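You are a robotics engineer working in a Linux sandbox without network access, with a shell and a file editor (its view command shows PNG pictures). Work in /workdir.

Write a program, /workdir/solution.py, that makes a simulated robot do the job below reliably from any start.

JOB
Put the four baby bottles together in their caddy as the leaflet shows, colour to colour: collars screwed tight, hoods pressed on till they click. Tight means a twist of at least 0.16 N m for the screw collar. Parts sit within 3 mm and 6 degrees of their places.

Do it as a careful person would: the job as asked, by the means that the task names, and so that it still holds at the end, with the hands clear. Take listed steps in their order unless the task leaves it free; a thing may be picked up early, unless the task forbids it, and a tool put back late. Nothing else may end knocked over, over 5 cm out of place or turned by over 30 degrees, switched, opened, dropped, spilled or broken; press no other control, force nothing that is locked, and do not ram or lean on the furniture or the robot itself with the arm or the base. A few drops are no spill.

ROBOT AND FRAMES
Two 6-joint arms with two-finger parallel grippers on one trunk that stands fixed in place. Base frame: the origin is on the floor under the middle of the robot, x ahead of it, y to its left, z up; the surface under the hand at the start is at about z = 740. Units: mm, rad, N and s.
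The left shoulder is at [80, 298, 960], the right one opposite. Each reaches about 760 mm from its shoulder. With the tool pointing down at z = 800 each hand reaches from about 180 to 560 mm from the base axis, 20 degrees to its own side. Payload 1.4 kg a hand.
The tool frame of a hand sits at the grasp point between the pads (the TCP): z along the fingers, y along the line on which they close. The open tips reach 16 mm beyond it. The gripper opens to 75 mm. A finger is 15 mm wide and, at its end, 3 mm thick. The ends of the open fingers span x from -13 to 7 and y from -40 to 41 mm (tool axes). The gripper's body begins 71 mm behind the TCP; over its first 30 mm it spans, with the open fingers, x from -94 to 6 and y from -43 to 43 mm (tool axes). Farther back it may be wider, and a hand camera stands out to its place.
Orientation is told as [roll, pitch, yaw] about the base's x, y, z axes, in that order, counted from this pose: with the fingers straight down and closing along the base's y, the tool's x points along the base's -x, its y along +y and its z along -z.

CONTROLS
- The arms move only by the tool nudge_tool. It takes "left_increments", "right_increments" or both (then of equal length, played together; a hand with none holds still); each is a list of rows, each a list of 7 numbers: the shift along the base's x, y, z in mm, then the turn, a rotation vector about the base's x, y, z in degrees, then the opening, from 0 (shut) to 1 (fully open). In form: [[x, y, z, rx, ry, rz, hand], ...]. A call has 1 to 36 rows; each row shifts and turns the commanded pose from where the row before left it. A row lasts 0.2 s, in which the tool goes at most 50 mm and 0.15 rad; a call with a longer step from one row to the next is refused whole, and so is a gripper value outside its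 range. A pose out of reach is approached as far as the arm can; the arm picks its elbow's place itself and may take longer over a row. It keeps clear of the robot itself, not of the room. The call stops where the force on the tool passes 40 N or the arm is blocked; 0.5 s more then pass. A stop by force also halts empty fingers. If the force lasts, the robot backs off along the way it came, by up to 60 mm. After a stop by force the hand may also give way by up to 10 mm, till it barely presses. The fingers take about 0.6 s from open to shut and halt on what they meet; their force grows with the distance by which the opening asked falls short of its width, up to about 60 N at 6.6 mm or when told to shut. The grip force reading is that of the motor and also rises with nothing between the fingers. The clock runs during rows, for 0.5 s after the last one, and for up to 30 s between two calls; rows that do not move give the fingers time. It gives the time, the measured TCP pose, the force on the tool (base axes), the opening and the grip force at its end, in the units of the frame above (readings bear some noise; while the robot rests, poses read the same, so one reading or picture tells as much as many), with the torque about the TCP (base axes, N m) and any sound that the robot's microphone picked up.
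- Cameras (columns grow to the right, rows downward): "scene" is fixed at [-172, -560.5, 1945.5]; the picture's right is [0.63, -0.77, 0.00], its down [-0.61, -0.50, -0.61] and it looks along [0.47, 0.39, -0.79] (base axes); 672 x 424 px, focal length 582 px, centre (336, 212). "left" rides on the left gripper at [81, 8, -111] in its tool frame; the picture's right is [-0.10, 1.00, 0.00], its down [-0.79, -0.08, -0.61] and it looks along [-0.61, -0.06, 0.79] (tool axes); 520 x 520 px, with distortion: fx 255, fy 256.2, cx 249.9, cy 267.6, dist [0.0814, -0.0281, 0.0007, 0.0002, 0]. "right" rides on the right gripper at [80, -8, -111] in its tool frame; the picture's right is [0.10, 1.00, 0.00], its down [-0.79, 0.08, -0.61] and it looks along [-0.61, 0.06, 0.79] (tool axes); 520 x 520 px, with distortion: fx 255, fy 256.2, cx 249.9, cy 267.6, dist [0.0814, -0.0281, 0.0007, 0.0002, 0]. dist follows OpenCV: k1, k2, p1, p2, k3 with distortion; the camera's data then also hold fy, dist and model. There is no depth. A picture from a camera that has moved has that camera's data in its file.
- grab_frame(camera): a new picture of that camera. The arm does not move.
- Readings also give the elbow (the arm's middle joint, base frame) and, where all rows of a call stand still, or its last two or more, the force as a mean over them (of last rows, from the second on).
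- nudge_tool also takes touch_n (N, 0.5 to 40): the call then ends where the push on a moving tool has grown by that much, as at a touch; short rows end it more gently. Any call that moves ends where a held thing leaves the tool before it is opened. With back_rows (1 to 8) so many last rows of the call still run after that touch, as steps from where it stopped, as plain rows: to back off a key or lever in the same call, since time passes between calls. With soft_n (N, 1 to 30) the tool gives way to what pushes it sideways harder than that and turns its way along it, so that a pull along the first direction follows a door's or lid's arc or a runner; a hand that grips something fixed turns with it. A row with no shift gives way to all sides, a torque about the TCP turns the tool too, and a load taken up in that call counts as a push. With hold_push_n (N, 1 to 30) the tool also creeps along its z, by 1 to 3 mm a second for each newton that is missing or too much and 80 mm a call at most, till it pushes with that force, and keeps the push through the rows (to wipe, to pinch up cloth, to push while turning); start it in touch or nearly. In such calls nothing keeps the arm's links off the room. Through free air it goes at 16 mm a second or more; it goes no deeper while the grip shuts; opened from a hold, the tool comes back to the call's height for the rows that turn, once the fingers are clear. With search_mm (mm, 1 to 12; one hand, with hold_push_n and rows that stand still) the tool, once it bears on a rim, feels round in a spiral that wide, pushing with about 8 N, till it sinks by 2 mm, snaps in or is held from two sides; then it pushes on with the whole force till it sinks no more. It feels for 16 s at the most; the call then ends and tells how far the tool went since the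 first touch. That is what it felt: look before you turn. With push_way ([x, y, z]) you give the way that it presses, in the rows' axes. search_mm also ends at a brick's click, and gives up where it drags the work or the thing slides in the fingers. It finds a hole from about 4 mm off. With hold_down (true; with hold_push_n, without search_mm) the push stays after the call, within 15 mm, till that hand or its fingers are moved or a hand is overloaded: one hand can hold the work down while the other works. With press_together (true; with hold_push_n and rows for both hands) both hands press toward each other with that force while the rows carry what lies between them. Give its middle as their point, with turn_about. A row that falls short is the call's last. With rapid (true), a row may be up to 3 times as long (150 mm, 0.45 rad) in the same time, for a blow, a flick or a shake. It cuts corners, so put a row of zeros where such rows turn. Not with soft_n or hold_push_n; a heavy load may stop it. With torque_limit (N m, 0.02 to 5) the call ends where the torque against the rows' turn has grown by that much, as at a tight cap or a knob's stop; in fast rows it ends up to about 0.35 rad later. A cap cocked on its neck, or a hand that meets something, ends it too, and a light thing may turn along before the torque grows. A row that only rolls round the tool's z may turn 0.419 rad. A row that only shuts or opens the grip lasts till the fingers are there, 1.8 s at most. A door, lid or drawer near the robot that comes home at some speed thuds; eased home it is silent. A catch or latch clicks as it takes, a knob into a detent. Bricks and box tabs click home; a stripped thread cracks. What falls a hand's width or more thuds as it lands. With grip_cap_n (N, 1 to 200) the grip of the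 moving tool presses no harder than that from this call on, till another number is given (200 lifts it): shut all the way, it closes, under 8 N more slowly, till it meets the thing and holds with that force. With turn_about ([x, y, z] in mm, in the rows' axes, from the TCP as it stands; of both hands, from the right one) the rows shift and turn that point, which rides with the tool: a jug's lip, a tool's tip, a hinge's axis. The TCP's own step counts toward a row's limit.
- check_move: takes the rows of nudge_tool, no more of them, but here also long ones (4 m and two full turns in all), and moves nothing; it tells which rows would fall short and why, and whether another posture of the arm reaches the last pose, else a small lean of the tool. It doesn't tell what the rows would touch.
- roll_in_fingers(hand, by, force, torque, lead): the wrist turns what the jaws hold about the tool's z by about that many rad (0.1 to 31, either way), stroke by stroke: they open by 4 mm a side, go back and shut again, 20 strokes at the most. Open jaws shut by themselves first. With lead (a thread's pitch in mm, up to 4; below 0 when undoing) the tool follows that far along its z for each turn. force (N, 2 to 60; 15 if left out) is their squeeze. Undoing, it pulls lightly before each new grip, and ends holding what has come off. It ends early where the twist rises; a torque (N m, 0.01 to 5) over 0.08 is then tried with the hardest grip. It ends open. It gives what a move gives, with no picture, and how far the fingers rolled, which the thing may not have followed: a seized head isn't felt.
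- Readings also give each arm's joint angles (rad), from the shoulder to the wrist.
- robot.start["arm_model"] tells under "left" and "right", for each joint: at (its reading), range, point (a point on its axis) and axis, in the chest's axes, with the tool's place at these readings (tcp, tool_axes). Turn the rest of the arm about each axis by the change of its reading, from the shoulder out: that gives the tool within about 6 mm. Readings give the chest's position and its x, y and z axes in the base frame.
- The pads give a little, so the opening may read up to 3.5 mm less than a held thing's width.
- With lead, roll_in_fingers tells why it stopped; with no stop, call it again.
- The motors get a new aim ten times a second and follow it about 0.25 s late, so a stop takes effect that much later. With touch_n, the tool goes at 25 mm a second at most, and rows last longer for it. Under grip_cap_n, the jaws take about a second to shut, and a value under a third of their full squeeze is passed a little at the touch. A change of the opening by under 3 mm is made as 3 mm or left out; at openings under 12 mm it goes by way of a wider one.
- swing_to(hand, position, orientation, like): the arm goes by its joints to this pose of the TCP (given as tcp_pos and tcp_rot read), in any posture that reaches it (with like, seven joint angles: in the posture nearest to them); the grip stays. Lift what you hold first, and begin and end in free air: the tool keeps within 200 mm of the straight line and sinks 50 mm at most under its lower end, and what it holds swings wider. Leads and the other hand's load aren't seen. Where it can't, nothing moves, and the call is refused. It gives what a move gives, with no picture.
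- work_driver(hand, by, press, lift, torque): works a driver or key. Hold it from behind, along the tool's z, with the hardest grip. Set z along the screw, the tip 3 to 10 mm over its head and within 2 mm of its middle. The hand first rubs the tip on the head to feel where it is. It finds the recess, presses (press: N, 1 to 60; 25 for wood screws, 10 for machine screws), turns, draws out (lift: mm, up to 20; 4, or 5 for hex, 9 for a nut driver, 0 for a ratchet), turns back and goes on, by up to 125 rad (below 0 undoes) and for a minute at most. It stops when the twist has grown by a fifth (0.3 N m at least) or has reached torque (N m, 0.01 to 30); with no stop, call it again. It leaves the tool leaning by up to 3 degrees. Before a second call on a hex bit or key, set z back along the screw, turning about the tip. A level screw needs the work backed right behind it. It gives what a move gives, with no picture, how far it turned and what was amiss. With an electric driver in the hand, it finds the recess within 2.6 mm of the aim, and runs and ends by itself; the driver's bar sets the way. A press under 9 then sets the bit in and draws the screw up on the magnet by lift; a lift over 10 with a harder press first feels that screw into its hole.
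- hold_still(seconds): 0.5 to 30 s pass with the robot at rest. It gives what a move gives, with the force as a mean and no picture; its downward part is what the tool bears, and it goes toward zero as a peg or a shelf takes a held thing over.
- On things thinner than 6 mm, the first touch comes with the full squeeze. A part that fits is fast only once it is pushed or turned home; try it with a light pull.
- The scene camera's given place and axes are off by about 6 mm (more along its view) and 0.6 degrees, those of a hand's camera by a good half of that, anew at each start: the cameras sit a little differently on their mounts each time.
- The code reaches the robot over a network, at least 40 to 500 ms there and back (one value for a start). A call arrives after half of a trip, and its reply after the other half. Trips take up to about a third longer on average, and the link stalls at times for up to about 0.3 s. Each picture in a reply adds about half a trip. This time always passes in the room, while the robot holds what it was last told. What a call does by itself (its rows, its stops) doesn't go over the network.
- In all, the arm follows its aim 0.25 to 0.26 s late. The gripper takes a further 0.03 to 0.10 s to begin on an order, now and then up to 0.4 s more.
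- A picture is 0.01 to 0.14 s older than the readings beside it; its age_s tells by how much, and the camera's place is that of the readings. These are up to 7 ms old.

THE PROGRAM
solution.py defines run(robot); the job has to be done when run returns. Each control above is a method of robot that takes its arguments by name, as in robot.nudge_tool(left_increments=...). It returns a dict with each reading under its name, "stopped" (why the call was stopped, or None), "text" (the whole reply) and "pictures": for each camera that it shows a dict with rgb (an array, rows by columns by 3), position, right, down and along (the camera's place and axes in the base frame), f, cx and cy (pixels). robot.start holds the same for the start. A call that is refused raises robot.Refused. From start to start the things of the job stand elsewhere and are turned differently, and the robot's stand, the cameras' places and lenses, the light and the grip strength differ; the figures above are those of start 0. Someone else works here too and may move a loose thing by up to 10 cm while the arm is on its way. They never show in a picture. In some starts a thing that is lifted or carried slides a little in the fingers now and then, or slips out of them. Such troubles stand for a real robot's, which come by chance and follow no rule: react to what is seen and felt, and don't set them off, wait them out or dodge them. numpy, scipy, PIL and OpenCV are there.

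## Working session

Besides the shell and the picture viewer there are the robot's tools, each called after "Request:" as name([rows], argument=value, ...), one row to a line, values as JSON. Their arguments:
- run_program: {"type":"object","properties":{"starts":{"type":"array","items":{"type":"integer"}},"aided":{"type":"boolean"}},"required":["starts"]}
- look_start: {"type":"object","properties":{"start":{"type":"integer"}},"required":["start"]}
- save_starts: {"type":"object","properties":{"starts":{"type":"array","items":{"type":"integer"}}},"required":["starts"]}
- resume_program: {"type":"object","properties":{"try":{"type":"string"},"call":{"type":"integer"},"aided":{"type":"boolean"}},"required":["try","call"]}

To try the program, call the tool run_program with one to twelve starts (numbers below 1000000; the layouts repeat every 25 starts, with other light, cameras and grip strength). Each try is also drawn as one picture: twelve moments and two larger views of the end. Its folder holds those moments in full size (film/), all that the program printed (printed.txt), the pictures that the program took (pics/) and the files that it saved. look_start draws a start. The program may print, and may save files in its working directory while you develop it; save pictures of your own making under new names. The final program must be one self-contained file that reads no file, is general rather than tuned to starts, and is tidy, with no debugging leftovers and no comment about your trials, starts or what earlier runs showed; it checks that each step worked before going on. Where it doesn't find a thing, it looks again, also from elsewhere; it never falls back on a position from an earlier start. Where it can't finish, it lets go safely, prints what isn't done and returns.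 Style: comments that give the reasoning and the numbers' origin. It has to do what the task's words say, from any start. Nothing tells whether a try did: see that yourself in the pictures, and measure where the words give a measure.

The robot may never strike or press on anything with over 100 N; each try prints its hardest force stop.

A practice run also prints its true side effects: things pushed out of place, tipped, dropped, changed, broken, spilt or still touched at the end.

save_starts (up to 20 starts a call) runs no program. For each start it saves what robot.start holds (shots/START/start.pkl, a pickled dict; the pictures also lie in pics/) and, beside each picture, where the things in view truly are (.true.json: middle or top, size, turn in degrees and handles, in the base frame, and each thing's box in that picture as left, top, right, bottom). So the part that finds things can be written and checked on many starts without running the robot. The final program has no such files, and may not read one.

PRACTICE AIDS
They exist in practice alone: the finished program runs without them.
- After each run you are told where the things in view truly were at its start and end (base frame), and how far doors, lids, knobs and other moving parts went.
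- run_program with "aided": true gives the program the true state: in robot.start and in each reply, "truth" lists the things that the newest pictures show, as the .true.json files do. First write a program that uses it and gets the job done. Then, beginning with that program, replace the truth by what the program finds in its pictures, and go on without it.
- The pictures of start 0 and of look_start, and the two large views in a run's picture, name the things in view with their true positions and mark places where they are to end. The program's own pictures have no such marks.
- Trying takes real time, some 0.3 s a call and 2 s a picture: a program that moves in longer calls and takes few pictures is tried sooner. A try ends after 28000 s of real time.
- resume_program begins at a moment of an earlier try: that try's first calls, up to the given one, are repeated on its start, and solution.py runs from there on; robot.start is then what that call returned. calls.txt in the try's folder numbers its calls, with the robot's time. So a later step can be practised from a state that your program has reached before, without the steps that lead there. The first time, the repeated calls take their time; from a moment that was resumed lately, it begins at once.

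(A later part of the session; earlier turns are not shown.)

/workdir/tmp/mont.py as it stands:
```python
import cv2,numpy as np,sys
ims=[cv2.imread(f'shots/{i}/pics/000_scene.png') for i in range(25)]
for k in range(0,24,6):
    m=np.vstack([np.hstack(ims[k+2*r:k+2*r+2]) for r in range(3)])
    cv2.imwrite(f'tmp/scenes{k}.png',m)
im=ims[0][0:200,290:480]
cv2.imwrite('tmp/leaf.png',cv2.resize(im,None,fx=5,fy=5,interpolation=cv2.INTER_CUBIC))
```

```bash
cd /workdir && ls && cat solution.py && cat last.sh mont.py
```

```text
__pycache__
dev.py
e1.py
kin.py
last.sh
mont.py
pics
prof.pkl
runs
shots
solution.py
start0
tmp
vis.py
import sys;sys.path.insert(0,'/workdir')
from dev import *
SURVEY=[(35,230,960,0,0),(-10,220,960,0,20),(-55,260,960,0,0),(-50,420,980,10,-30),(-25,490,960,20,30),(-10,360,990,5,-50),(10,470,960,20,-20),(30,420,980,10,40)]
def jgo(b,h,q1):
    q0=ik(h,*b.cmd[h]);n=int(np.ceil(max(abs(q1-q0).max()/.07,1)));rows=[]
    for t in np.linspace(0,1,n+1)[1:]:rows+=b.rows(h,*fk(h,q0+(q1-q0)*t),v=48,w=.145)
    for i in range(0,len(rows),36):b.r=b.robot.nudge_tool(**{h+'_increments':rows[i:i+36]})
    b.snd()
def Q(h,az,r,z,t,ro):
    s=SG[h];a=np.radians(az*s);return ik(h,np.array([60+r*np.cos(a),300*s+r*np.sin(a),z]),ori(az*s,t,ro*s))
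def run(robot):
    b=Dev(robot);b.quiet=True
    jgo(b,'right',Q('right',45,250,980,5,0))
    for h in SG:
        for v in SURVEY: jgo(b,h,Q(h,*v));b.pic(h)
        jgo(b,h,Q(h,45,250,980,5,0))
    for l in b.log:l['pic']['rgb']=cv2.imencode('.png',l['pic']['rgb'])[1]
    b.save()
#!/bin/bash
d=$(ls -d /workdir/runs/* | tail -1); cat $d/printed.txt | cut -c1-${2:-200} | tail -n ${1:-1000}
import sys,cv2,glob,numpy as np
d=sorted(glob.glob('/workdir/runs/*'))[-1];n=int(sys.argv[1]);ims=[]
for f in sys.argv[2:]:
    for g in sorted(glob.glob(f if f[0]=='/' else d+'/'+f+'.png')):
        im=cv2.imread(g)[0:320,90:410];im=cv2.resize(cv2.convertScaleAbs(im,alpha=1.3),(420,420),interpolation=cv2.INTER_CUBIC);cv2.putText(im,g.split('/')[-1][:-4],(5,20),0,.6,(255,255,255),2);ims.append(im)
while len(ims)%n:ims.append(ims[0]*0)
cv2.imwrite('/workdir/tmp/a.png',np.vstack([np.hstack(ims[i:i+n]) for i in range(0,len(ims),n)]))
```

```bash
cd /workdir && cat kin.py && cat dev.py
```

```text
import numpy as np
from scipy.spatial.transform import Rotation as Ro
np.set_printoptions(precision=3,suppress=True,linewidth=170)
R0=np.diag([-1.,1,-1])
def rx(a): c,s=np.cos(a),np.sin(a); return np.array([[1,0,0],[0,c,-s],[0,s,c]])
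def ry(a): c,s=np.cos(a),np.sin(a); return np.array([[c,0,s],[0,1,0],[-s,0,c]])
def rz(a): c,s=np.cos(a),np.sin(a); return np.array([[c,-s,0],[s,c,0],[0,0,1]])
SG={'left':1,'right':-1}
L2=np.hypot(245,60);A2=np.arctan2(60,245)
LO=np.array([-2.583,-1.536,0.035,-1.536,0.035,-2.059]);HI=np.array([3.019,2.059,3.054,1.536,3.107,2.059])
def q6(r,side): return np.delete(np.array(r[side+'_joint angles']),2)
def fk(side,q):
    s=SG[side]
    R=rz(-s*q[0]);p=np.array([60,300*s,960.])+R@[20,0,0]
    R=R@ry(q[1]);p=p+R@[0,0,264]
    R=R@ry(q[2]-np.pi/2);p=p+R@[245,0,60]
    R=R@ry(q[3]-np.pi/2);p=p+R@[0,0,-74]
    R=R@rx(s*(q[4]-np.pi/2))@rz(s*q[5]);p=p+R@[-44,0,-166.3]
    return p,R@R0
def ik(side,p,R):
    s=SG[side]
    W=p-R@[44,0,166.3]-[60,300*s,960]
    psi=np.arctan2(W[1],W[0])
    M=rz(-psi)@R@R0
    b=np.arcsin(-M[1,2]);a=np.arctan2(M[0,2],M[2,2]);c=np.arctan2(M[1,0],M[1,1])
    r=np.hypot(W[0],W[1])-20+74*np.sin(a);h=W[2]+74*np.cos(a)
    d=np.hypot(r,h)
    if d>264+L2-1e-6 or d<30: return None
    q1=np.arctan2(r,h)-np.arccos((264**2+d*d-L2**2)/(2*264*d))
    q2=np.pi-np.arccos((264**2+L2**2-d*d)/(2*264*L2))+A2
    return np.array([-s*psi,q1,q2,a-q1-q2+np.pi,s*b+np.pi/2,s*c])
def ok(side,p,R,m=0.03):
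    q=ik(side,p,R)
    return q is not None and (q>LO+m).all() and (q<HI-m).all()
def pose(r,side):
    return np.array(r[side+'_tcp_pos']),Ro.from_euler('xyz',r[side+'_tcp_rot']).as_matrix()@R0
def ori(az,tilt,roll=0):
    "fingers leaning outward by tilt along azimuth az (deg)"
    return rz(np.radians(az))@ry(-np.radians(tilt))@rz(np.radians(roll))@R0
def rv(R): return Ro.from_matrix(R).as_rotvec()
def rot(v): return Ro.from_rotvec(v).as_matrix()
class Bot:
    quiet=False
    def __init__(s,robot):
        s.robot=robot;s.r=robot.start;s.log=[]
        s.cmd={h:pose(s.r,h) for h in SG};s.open={h:1. for h in SG}
    def rows(s,h,p,R,op=None,v=35,w=.12,still=0):
        p0,R0_=s.cmd[h];d=np.array(p)-p0;a=rv(R@R0_.T)
        n=int(max(1,np.ceil(np.linalg.norm(d)/v),np.ceil(np.linalg.norm(a)/w)))
        if op is not None:s.open[h]=op
        s.cmd[h]=(np.array(p,float),R)
        return [list(map(float,np.r_[d/n,np.degrees(a)/n,s.open[h]]))]*n+[[0,0,0,0,0,0,s.open[h]]]*still
    def go(s,h,p,R,op=None,v=35,w=.12,still=0,**k):
        rows=s.rows(h,p,R,op,v,w,still)
        for i in range(0,len(rows),36):
            s.r=s.robot.nudge_tool(**{h+'_increments':rows[i:i+36]},**k)
        s.show(h);return s.r
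    def show(s,h,tag=''):
        p,R=pose(s.r,h);r=s.r
        if s.quiet: return
        print(tag,h[0],'cmd',s.cmd[h][0].round(0),'err',(p-s.cmd[h][0]).round(1),np.degrees(rv(R@s.cmd[h][1].T)).round(1),'F',r[h+'_force'],r[h+'_moment'],'w',r[h+'_grip_width'],r[h+'_gripper_force'],r['stopped'] or '')
    def pic(s,h,tag=''):
        g=s.robot.grab_frame(camera=h)
        s.log.append(dict(tag=tag,cam=h,pic=g['pictures'][h],r={k:v for k,v in s.r.items() if k!='pictures'},g={k:v for k,v in g.items() if k!='pictures'}))
        return g
    def save(s,name='log.pkl'):
        import pickle;pickle.dump(s.log,open(name,'wb'))
import sys;sys.path.insert(0,'/workdir/tmp')
from cal1 import *
NAMES={'bottle':'baby bottle','vent':'vent tube','teat':'teat','collar':'screw collar','hood':'bottle hood','caddy':'bottle caddy'}
class Dev(Bot):
    def __init__(s,robot):
        Bot.__init__(s,robot);s.D={h:(np.zeros(3),np.eye(3)) for h in SG};s.truth=robot.start.get('truth');s.goal={};s.t0=None
        for h in SG: s.open[h]=min(1.,s.r[h+'_grip_width']/75) if s.r[h+'_gripper_force']<3 else 0.
    def th(s,k,i=0):
        L=[t for t in s.truth if t['name']==NAMES[k]]
        if isinstance(i,int): return L[i]
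        q=pose(s.r,i)[0] if isinstance(i,str) else np.array(i)
        return min(L,key=lambda t:np.linalg.norm(t['centre']-q)) if L else dict(centre=[0,0,0],yaw=0,tilt=0)
    def pos(s,k,i=0): return np.array(s.th(k,i)['centre'],float)
    def cup(s,k):
        t=s.th('caddy');y=np.radians(t['yaw']);return np.r_[np.array(t['centre'][:2])+(k-1.5)*82*np.array([np.cos(y),np.sin(y)]),740]
    def tell(s,*items):
        g=s.robot.grab_frame(camera='scene');s.truth=g['truth']
        for k,i in items: t=s.th(k,i);print('    ',k,i,t['centre'],t['yaw'],t['tilt'])
    def loc(s,h):
        g=s.pic(h);s.truth=g['truth'];v=View(g['pictures'][h])
        O=[o for o,t in zip(objs(s.truth),[t for t in s.truth for _ in range(4 if 'caddy' in t['name'] else 0 if 'vent' in t['name'] and t['tilt']!=78 else 1)]) if t['centre'][2] in(756,790,760,749,764,753)]
        p,R=pose(s.r,h);dp,dR=s.D[h]
        if h in s.goal and s.goal[h]: v.R=dR@v.R0;v.C=p+dp+dR@(v.C0-p)
        else: coarse(v,O)
        s.goal[h]=1
        M,res,n=fitcam(v,O,(8,6,4,3,2,2));dR=v.R@v.R0.T
        if n>150:s.D[h]=(v.C+dR@(p-v.C0)-p,dR)
        print('   loc',n,round(res,2),s.D[h][0].round(1),np.degrees(rv(dR)).round(1));return v
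    def true(s,h):
        p,R=pose(s.r,h);return p+s.D[h][0],s.D[h][1]@R
    def to(s,h,p,R,op=None,fine=0,**k):
        p=np.array(p,float)-s.D[h][0];R=s.D[h][1].T@R
        if not ok(h,p,R,0):print('UNREACH',p,ik(h,p,R))
        s.go(h,p,R,op,**k)
        for i in range(fine):
            e=p-pose(s.r,h)[0]
            if np.linalg.norm(e)<.8:break
            s.go(h,s.cmd[h][0]+e*.8,R)
        s.snd()
    def snd(s):
        if "heard" not in s.r["text"] and "reach" not in s.r["text"]: return
        for l in s.r['text'].split('\n'):
            if not l.startswith(('left_','right_','clock','chest','left joints','right joints')):print('   >>',l[:300])
    def rel(s,h,d,turn=(0,0,0),op=None,**k):
        s.go(h,s.cmd[h][0]+d,rot(np.radians(turn))@s.cmd[h][1],op,**k);s.snd()
        if s.r['stopped']: s.cmd[h]=pose(s.r,h)
def azim(h,p): return np.degrees(np.arctan2(p[1]-300*SG[h],p[0]-60))
def look(b,h,name):
    g=b.robot.grab_frame(camera=h);b.truth=g['truth'];cv2.imwrite(name+'.png',g['pictures'][h]['rgb'][:,:,::-1])
def vaxis(t):
    y=np.radians(t['yaw']);T=np.radians(t['tilt']);return np.array([np.sin(T)*np.sin(y),-np.sin(T)*np.cos(y),np.cos(T)])
def pick(b,h,k,i,dz,R,cap,op=1.,up=100,off=np.zeros(3)):
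    p=b.pos(k,i)+[0,0,dz]+off;z=R[:,2]
    b.to(h,p-z*60+[0,0,60],R,op=op);b.loc(h);p=b.pos(k,i)+[0,0,dz]+off
    b.to(h,p-z*45,R);b.loc(h);b.tell((k,i));p=b.pos(k,i)+[0,0,dz]+off
    b.to(h,p-z*45,R,fine=1);b.to(h,p,R,fine=2,v=12);look(b,h,k+'0')
    b.rel(h,[0,0,0],op=0.,grip_cap_n=cap);b.tell((k,i));print('width',b.r[h+'_grip_width'],b.r[h+'_gripper_force']);look(b,h,k+'1');b.rel(h,[0,0,up],v=20);b.tell((k,h))
def servo(b,h,k,i,goal,n=3):
    for j in range(n):
        b.tell((k,i));e=goal-b.pos(k,i)
        if np.abs(e).max()<1.01:break
        b.rel(h,e,v=20)
from cal4 import axes
K=np.array([80,80,80,10,10,10.])
def jac(h,q,p):
    A,P=axes(h,q);return np.vstack([np.cross(A,(p-P)/1000).T,A.T])
def ff(h,p,R,N,M=0):
    q=ik(h,p,R);return fk(h,q+jac(h,q,p).T@[0,0,-N,0,0,M]/K)
def path(b,h,poses,**k):
    rows=[]
    for p,R in poses: rows+=b.rows(h,p,R,v=20,w=.1)
    for i in range(0,len(rows),36): b.r=b.robot.nudge_tool(**{h+'_increments':rows[i:i+36]},**k)
    b.snd()
def tau(b,h,key='_force'):
    r=b.r;p,R=pose(r,h);return jac(h,q6(r,h),p).T@np.r_[r[h+key],r[h+'_moment']]
```

```bash
cd /workdir && cat vis.py && cat tmp/cal1.py && cat tmp/cal4.py
```

```text
import cv2
from kin import *
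COL=['teal','pink','yellow','purple']
BANDS={'teal':(160,194,.35,1,.10),'pink':(325,357,.22,.7,.2),'yellow':(41,60,.56,1,.15),'purple':(250,295,.25,1,.12),'blue':(200,226,.33,1,.15),'tan':(32.5,42,.33,.62,.3)}
PROF={
 'cup':[(0,4),(30,4),(32,32),(0,32)],
 'bottle':[(0,0),(25,0),(27,2),(27,50),(0,50)],
 'hood':[(0,0),(27.5,0),(27.2,10),(25.8,22),(23,35),(18,48),(0,48)],
 'collar':[(0,0),(27.5,0),(27.5,11),(24.5,12),(24,18),(0,18)],
 'teat':[(0,0),(20.3,0),(20.3,2.5),(16,3),(16,10),(14.5,16),(11,22),(6,26),(5.3,30),(5.8,34),(4.5,38),(2,39.8),(0,40)],
 'vent':[(0,0),(3.5,0),(5,3),(5,68),(16,68.2),(17.5,76),(20.3,76.2),(20.3,78),(12,78.2),(12,88),(0,88)]}
PROF={k:np.array(v,float) for k,v in PROF.items()}
HOLE={'cup':np.array([(29.,32),(27.5,4)]),'collar':np.array([(17.,18),(17,16)]),'bottle':np.array([(27.,50)])}
import os,pickle
if os.path.exists('/workdir/prof.pkl'): PROF,HOLE=pickle.load(open('/workdir/prof.pkl','rb'))
class View:
    def __init__(s,pic):
        im=pic['rgb'].astype(np.float32)
        g=im[425:515,170:340].reshape(-1,3).mean(0)
        s.im=im*(g.mean()/g)
        hsv=cv2.cvtColor(cv2.GaussianBlur(s.im,(0,0),.7)/255,cv2.COLOR_RGB2HSV);H,S,V=cv2.split(hsv)
        s.mask={}
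        for k,(a,b,c,d,v) in BANDS.items():
            m=((H>a)&(H<b)&(S>c)&(S<=d)&(V>v)).astype(np.uint8)
            s.mask[k]=cv2.morphologyEx(m,cv2.MORPH_OPEN,np.ones((3,3),np.uint8))
        s.soft={k:cv2.GaussianBlur(m.astype(np.float32),(0,0),.8) for k,m in s.mask.items()}
        s.f=np.array([pic['f'],pic['fy']]);s.c=np.array([pic['cx'],pic['cy']]);s.d=np.array(pic['dist'])
        s.K=np.array([[s.f[0],0,s.c[0]],[0,s.f[1],s.c[1]],[0,0,1]])
        s.C=np.array(pic['position'],float);s.R=Ro.from_matrix(np.array([pic['right'],pic['down'],pic['along']]).T).as_matrix()
        s.C0,s.R0=s.C.copy(),s.R.copy()
    def project(s,X):
        P=(X-s.C)@s.R;z=np.maximum(P[...,2],1e-3);x=P[...,0]/z;y=P[...,1]/z;r=np.minimum(x*x+y*y,2.6)
        k1,k2,p1,p2,_=s.d;g=1+k1*r+k2*r*r
        return np.stack([x*g+2*p1*x*y+p2*(r+2*x*x),y*g+p1*(r+2*y*y)+2*p2*x*y],-1)*s.f+s.c
    def rays(s,px):
        u=cv2.undistortPointsIter(np.asarray(px,float).reshape(-1,1,2),s.K,s.d,None,None,(3,20,1e-6)).reshape(-1,2)
        u=np.c_[u,np.ones(len(u))];return unit(u)@s.R.T
def unit(v): return v/np.linalg.norm(v,axis=-1,keepdims=True)
def sample(im,px):
    px=px.astype(np.float32);return cv2.remap(im,px[...,0],px[...,1],cv2.INTER_LINEAR,borderMode=cv2.BORDER_REPLICATE)
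def hits(prof,c,v):
    "which rays from c along v (object axes) meet the solid"
    r0,z0=prof[:-1].T;r1,z1=prof[1:].T;k=z1-z0>1e-6;r0,z0,r1,z1=r0[k],z0[k],r1[k],z1[k]
    vz=np.where(abs(v[:,2:])<1e-6,1e-6,v[:,2:]);ta=(z0-c[2])/vz;tb=(z1-c[2])/vz
    lo,hi=np.minimum(ta,tb),np.maximum(ta,tb);sl=(r1-r0)/(z1-z0)
    ra=r0+sl*(c[2]-z0);rb=sl*vz
    A=(v[:,:2]**2).sum(1)[:,None]-rb**2;B=(v[:,:2]@c[:2])[:,None]-ra*rb;C=c[:2]@c[:2]-ra**2
    tm=np.clip(-B/np.where(abs(A)<1e-9,1e-9,A),lo,hi)
    return (np.minimum.reduce([A*t*t+2*B*t+C for t in(lo,hi,tm)])<0).any(1)
def outline(prof,c,step):
    "points, outward plane normals, profile parameter, of the silhouette seen from c (object axes)"
    D=np.hypot(c[0],c[1]);pc=np.arctan2(c[1],c[0]);PH=[];U=[];ed=[]
    for i in range(1,len(prof)-1):
        n=max(8,int(2*np.pi*prof[i,0]/step));PH.append(pc+(np.arange(n)+.5)*2*np.pi/n);U.append(np.full(n,float(i)));ed.append(np.zeros(n,bool))
    for i in range(1,len(prof)-2):
        (r,z),(dr,dz)=prof[i],prof[i+1]-prof[i]
        if dz<1e-6: continue
        k=(r*dz+(c[2]-z)*dr)/(D*dz+1e-9)
        if abs(k)<1:
            n=max(1,int(np.hypot(dr,dz)/step));u=i+(np.arange(n)+.5)/n
            for sg in(-1,1):PH.append(np.full(n,pc+sg*np.arccos(k)));U.append(u);ed.append(np.ones(n,bool))
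    PH,U,ed=map(np.concatenate,(PH,U,ed));i=U.astype(int);d=prof[i+1]-prof[i];rzs=prof[i]+(U-i)[:,None]*d
    cs,sn=np.cos(PH),np.sin(PH);X=np.c_[rzs[:,0]*cs,rzs[:,0]*sn,rzs[:,1]]
    T=np.where(ed[:,None],np.c_[d[:,0]*cs,d[:,0]*sn,d[:,1]],np.c_[-sn,cs,0*sn])
    N=unit(np.cross(T,X-c));N*=np.sign(N[:,0]*cs+N[:,1]*sn)[:,None]
    k=~hits(prof,c,X+.12*N-c)
    return X[k],N[k],U[k],PH[k]
def frame(a):
    a=unit(np.array(a,float));x=unit(np.cross([0,1,0] if abs(a[1])<.9 else [1,0,0],a));return np.c_[x,np.cross(a,x),a]
def edges(v,colour,X,N,reach):
    "signed distance (mm along N) from each outline point to the colour's border; nan where none"
    p=v.project(X);n=v.project(X+.2*N)-p;sc=np.linalg.norm(n,axis=1)/.2;n=unit(n)
    t=np.arange(-reach,reach+.1,.5);S=sample(v.soft[colour],p[:,None]+t[None,:,None]*n[:,None])
    cr=(S[:,:-1]>=.5)&(S[:,1:]<.5);cost=np.where(cr,abs(t[:-1]+.25),1e9);j=cost.argmin(1);ok=cr.any(1)
    t0=t[j]+.25
    w=np.arange(-2.5,2.6,.5)
    for it in range(2):
        q=p+t0[:,None]*n;S=sample(v.im,q[:,None]+w[None,:,None]*n[:,None])
        g=-np.diff(S,axis=1);dv=S[:,0]-S[:,-1];con=np.linalg.norm(dv,axis=1)
        g=np.maximum((g*dv[:,None]).sum(2),0)**2
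        t0=t0+np.clip((g*(w[:-1]+.25)).sum(1)/(g.sum(1)+1e-9),-1.5,1.5)
    q=p+t0[:,None]*n
    ok&=(con>14)&(q.min(1)>3)&(q.max(1)<516)&((X-v.C)@v.R[:,2]>20)
    return np.where(ok,t0/sc,np.nan),sc,q,S[:,-1]

def holes(circles,c,step):
    out=[]
    for i,(r,z) in enumerate(circles):
        n=int(2*np.pi*r/step);ph=np.arange(n)*2*np.pi/n;cs,sn=np.cos(ph),np.sin(ph)
        X=np.c_[r*cs,r*sn,z+0*cs];N=unit(np.cross(np.c_[-sn,cs,0*sn],X-c));N*=-np.sign(N[:,0]*cs+N[:,1]*sn)[:,None]
        k=np.full(n,c[2]>z+10)
        if len(circles)==1:k&=cs*c[0]+sn*c[1]>r*1.1
        for j,(r2,z2) in enumerate(circles):
            if j!=i:k&=np.linalg.norm((c+(X-c)*(z2-c[2])/(z-c[2]))[:,:2],axis=1)<r2
        out.append((X[k],N[k],np.full(k.sum(),100.+i),ph[k]))
    return [np.concatenate(a) for a in zip(*out)]
import sys;sys.path.insert(0,'/workdir')
from vis import *
import json
def objs(truth):
    out=[];cnt={}
    for t in truth:
        n=t['name'];i=cnt[n]=cnt.get(n,-1)+1;c=np.array(t['centre'],float);y=np.radians(t['yaw'])
        if n=='bottle caddy':
            for k in range(4):out.append(dict(kind='cup',col=COL[k],p=np.r_[c[:2]+(k-1.5)*SP*np.array([np.cos(y),np.sin(y)]),740],a=[0,0,1],k=k,dir=np.array([np.cos(y),np.sin(y),0])))
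        elif n=='vent tube':
            if t['tilt']!=78: continue
            T=np.radians(78);a=np.array([np.sin(T)*np.sin(y),-np.sin(T)*np.cos(y),np.cos(T)]);out.append(dict(kind='vent',col='blue',p=c-44*a,a=a))
        else:
            k={'baby bottle':'bottle','teat':'teat','screw collar':'collar','bottle hood':'hood'}[n]
            out.append(dict(kind=k,col='tan' if k=='teat' else COL[i],p=np.r_[c[:2],740],a=[0,0,1]))
    return out
SP=82.
def meas(v,o,reach):
    F=frame(o['a']);c=(v.C-o['p'])@F
    pp=v.project(o['p'][None])[0]
    if pp.min()<-60 or pp.max()>580 or (o['p']-v.C)@v.R[:,2]<30: return None
    X,N,U,PH=outline(PROF[o['kind']],c,max(1.5,np.linalg.norm(c)/255*2.5))
    if o['kind']=='bottle':k=U<len(PROF['bottle'])-2;X,N,U,PH=X[k],N[k],U[k],PH[k]
    if o['kind'] in HOLE:X,N,U,PH=[np.concatenate(a) for a in zip((X,N,U,PH),holes(HOLE[o['kind']],c,max(1.5,np.linalg.norm(c)/255*2.5)))]
    Xw=X@F.T+o['p'];Nw=N@F.T
    e,sc,q,oc=edges(v,o['col'],Xw,Nw,reach)
    k=np.isfinite(e)&(oc.max(1)-oc.min(1)+0.15*oc.max(1)>14)
    return dict(X=Xw[k],N=Nw[k],e=e[k],sc=sc[k],q=q[k],U=U[k],PH=PH[k],Nl=N[k],all=Xw,o=o)
def coarse(v,O):
    cen=np.array([o['p']+np.array(o['a'])*{'cup':18,'bottle':20,'hood':24,'collar':9,'teat':15,'vent':70}[o['kind']] for o in O])
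    B={k:cv2.GaussianBlur(m.astype(np.float32),(0,0),8) for k,m in v.mask.items()}
    from scipy.optimize import minimize
    def cost(w):
        v.R=rot(w)@v.R0;p=v.project(cen);k=(p.min(1)>0)&(p.max(1)<519)
        return -sum(B[o['col']][int(q[1]),int(q[0])] for o,q,kk in zip(O,p,k) if kk)
    g=np.radians(np.arange(-7,7.1,1));best=min(((cost(v.R0@[a,b,c]),(a,b,c)) for a in g for b in g for c in g[1::3]))
    v.R=rot(v.R0@best[1])@v.R0
def fitcam(v,O,sched=(12,12,8,6,4,3,2,2)):
    for reach in sched:
        M=[m for m in(meas(v,o,reach) for o in O) if m]
        X,N,e,sc=(np.concatenate([m[k] for m in M]) for k in('X','N','e','sc'))
        J=-np.c_[N,np.cross(X-v.C,N)]*sc[:,None];r=e*sc;d=np.zeros(6)
        for it in range(4):
            w=1/(1+((r-J@d)/(reach/4))**2);H=J.T@(J*w[:,None])+np.diag([.01]*3+[10]*3);d=np.linalg.solve(H,J.T@(w*r))
        v.C=v.C+d[:3];v.R=rot(d[3:])@v.R
    v.H=H;return M,np.median(abs(r-J@d)),len(r)
def draw(v,M,f=2):
    im=cv2.resize(np.clip(v.im*1.2,0,255).astype(np.uint8)[:,:,::-1],None,fx=f,fy=f,interpolation=cv2.INTER_CUBIC)
    for m in M:
        for p in v.project(m['all']):cv2.circle(im,tuple(((p+.5)*f).astype(int)),1,(255,255,255),-1)
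        for p in m['q']:cv2.circle(im,tuple(((p+.5)*f).astype(int)),1,(0,0,255),-1)
    return im
if __name__=='__main__':
    L=pickle.load(open('runs/004_start0/log.pkl','rb'));ims=[]
    for i,l in enumerate(L):
        v=View(l['pic']);O=objs(l['g']['truth']);coarse(v,O);M,r,n=fitcam(v,O)
        p,R=pose(l['r'],l['cam']);dR=v.R@v.R0.T
        print(i,l['cam'],n,round(r,2),'cam',v.C-v.C0,'rot',np.degrees(rv(dR)),'tcp',v.C+dR@(p-v.C0)-p)
        ims.append(draw(v,M)[:700])
    cv2.imwrite('tmp/a.png',np.vstack([np.hstack([ims[2],ims[9]]),np.hstack([ims[5],ims[15]])]))
import sys;sys.path.insert(0,'/workdir')
from kin import *
import pickle
out=pickle.load(open('/workdir/tmp/poses.pkl','rb'))
def axes(side,q):
    s=SG[side];A=[];P=[]
    p=np.array([60,300*s,960.]);A.append([0,0,-s]);P.append(p)
    R=rz(-s*q[0]);p=p+R@[20,0,0];A.append(R[:,1]);P.append(p)
    R=R@ry(q[1]);p=p+R@[0,0,264];A.append(R[:,1]);P.append(p)
    R=R@ry(q[2]-np.pi/2);p=p+R@[245,0,60];A.append(R[:,1]);P.append(p)
    R=R@ry(q[3]-np.pi/2);p=p+R@[0,0,-74];A.append(s*R[:,0]);P.append(p)
    R=R@rx(s*(q[4]-np.pi/2));A.append(s*R[:,2]);P.append(p)
    return np.array(A,float),np.array(P)
def feats(d,prev,mode):
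    h=d['h'];q=q6(d['r'],h);A,P=axes(h,q);C=d['C0'];p,R=pose(d['r'],h)
    J=np.vstack([np.cross(A,C-P).T,A.T])
    F=[J*.01]
    F.append(np.vstack([np.c_[R*3,np.cross(R.T,C-p).T*.04],np.c_[np.zeros((3,3)),R*.04]]))
    g=p+R@[-44,0,-110];tau=np.array([A[i]@np.cross(g-P[i],[0,0,-1]) for i in range(6)])
    if 'g' in mode: F.append((J*tau/300*.01)[:,1:5])
    if 'b' in mode: F.append(np.vstack([np.c_[np.eye(3)*2,np.cross(np.eye(3),C-P[0]).T*.005],np.c_[np.zeros((3,3)),np.eye(3)*.005]]))
    if 's' in mode: F.append(J*np.sign(q-prev)*.005)
    if 't' in mode: F.append((J*np.tanh(tau/15)*.005)[:,3:])
    if 'q' in mode: F.append(J*(q-[0,.5,1.5,1,1.57,0])*.01)
    return np.hstack(F),J
if __name__=='__main__':
  for st,D in out.items():
    for h in SG:
        E=[d for d in D if d['h']==h];prev=[q6(E[0]['r'],h)]+[q6(d['r'],h) for d in E[:-1]]
        K=[(d,p) for d,p in zip(E,prev) if d['n']>250 and d['res']<.4]
        for mode in('','g','gb','gs','gt','gq','gbstq'):
            FS=[feats(d,p,mode) for d,p in K];y=[np.r_[d['C']-d['C0'],rv(d['R']@d['R0'].T)] for d,_ in K]
            W=[np.linalg.inv(np.linalg.inv(d['H'])*4+np.diag([.3]*3+[1e-6]*3)+f[1]@f[1].T*.002**2) for (d,_),f in zip(K,FS)]
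            w=np.ones(len(K))
            for it in range(4):
                H=np.eye(FS[0][0].shape[1])+sum(k*f[0].T@a@f[0] for f,a,k in zip(FS,W,w));x=np.linalg.solve(H,sum(k*f[0].T@a@b for f,a,b,k in zip(FS,W,y,w)))
                r=np.array([b-f[0]@x for f,b in zip(FS,y)]);chi=np.array([a@b@a for a,b in zip(r,W)]);w=1/(1+chi/20)
            t=np.array([a[:3]+np.cross(a[3:],pose(d['r'],h)[0]-d['C0']) for a,(d,_) in zip(r,K)])
            print(st,h[0],len(K),mode.ljust(5),'chi',np.median(chi).round(1),'tcp',(1.48*np.median(abs(t),0)).round(2),'rot',np.degrees(1.48*np.median(abs(r[:,3:]),0)).round(2), x[12:].round(1) if mode in('gs','gt') else x[:12].round(1) if mode=='g' else '')
```

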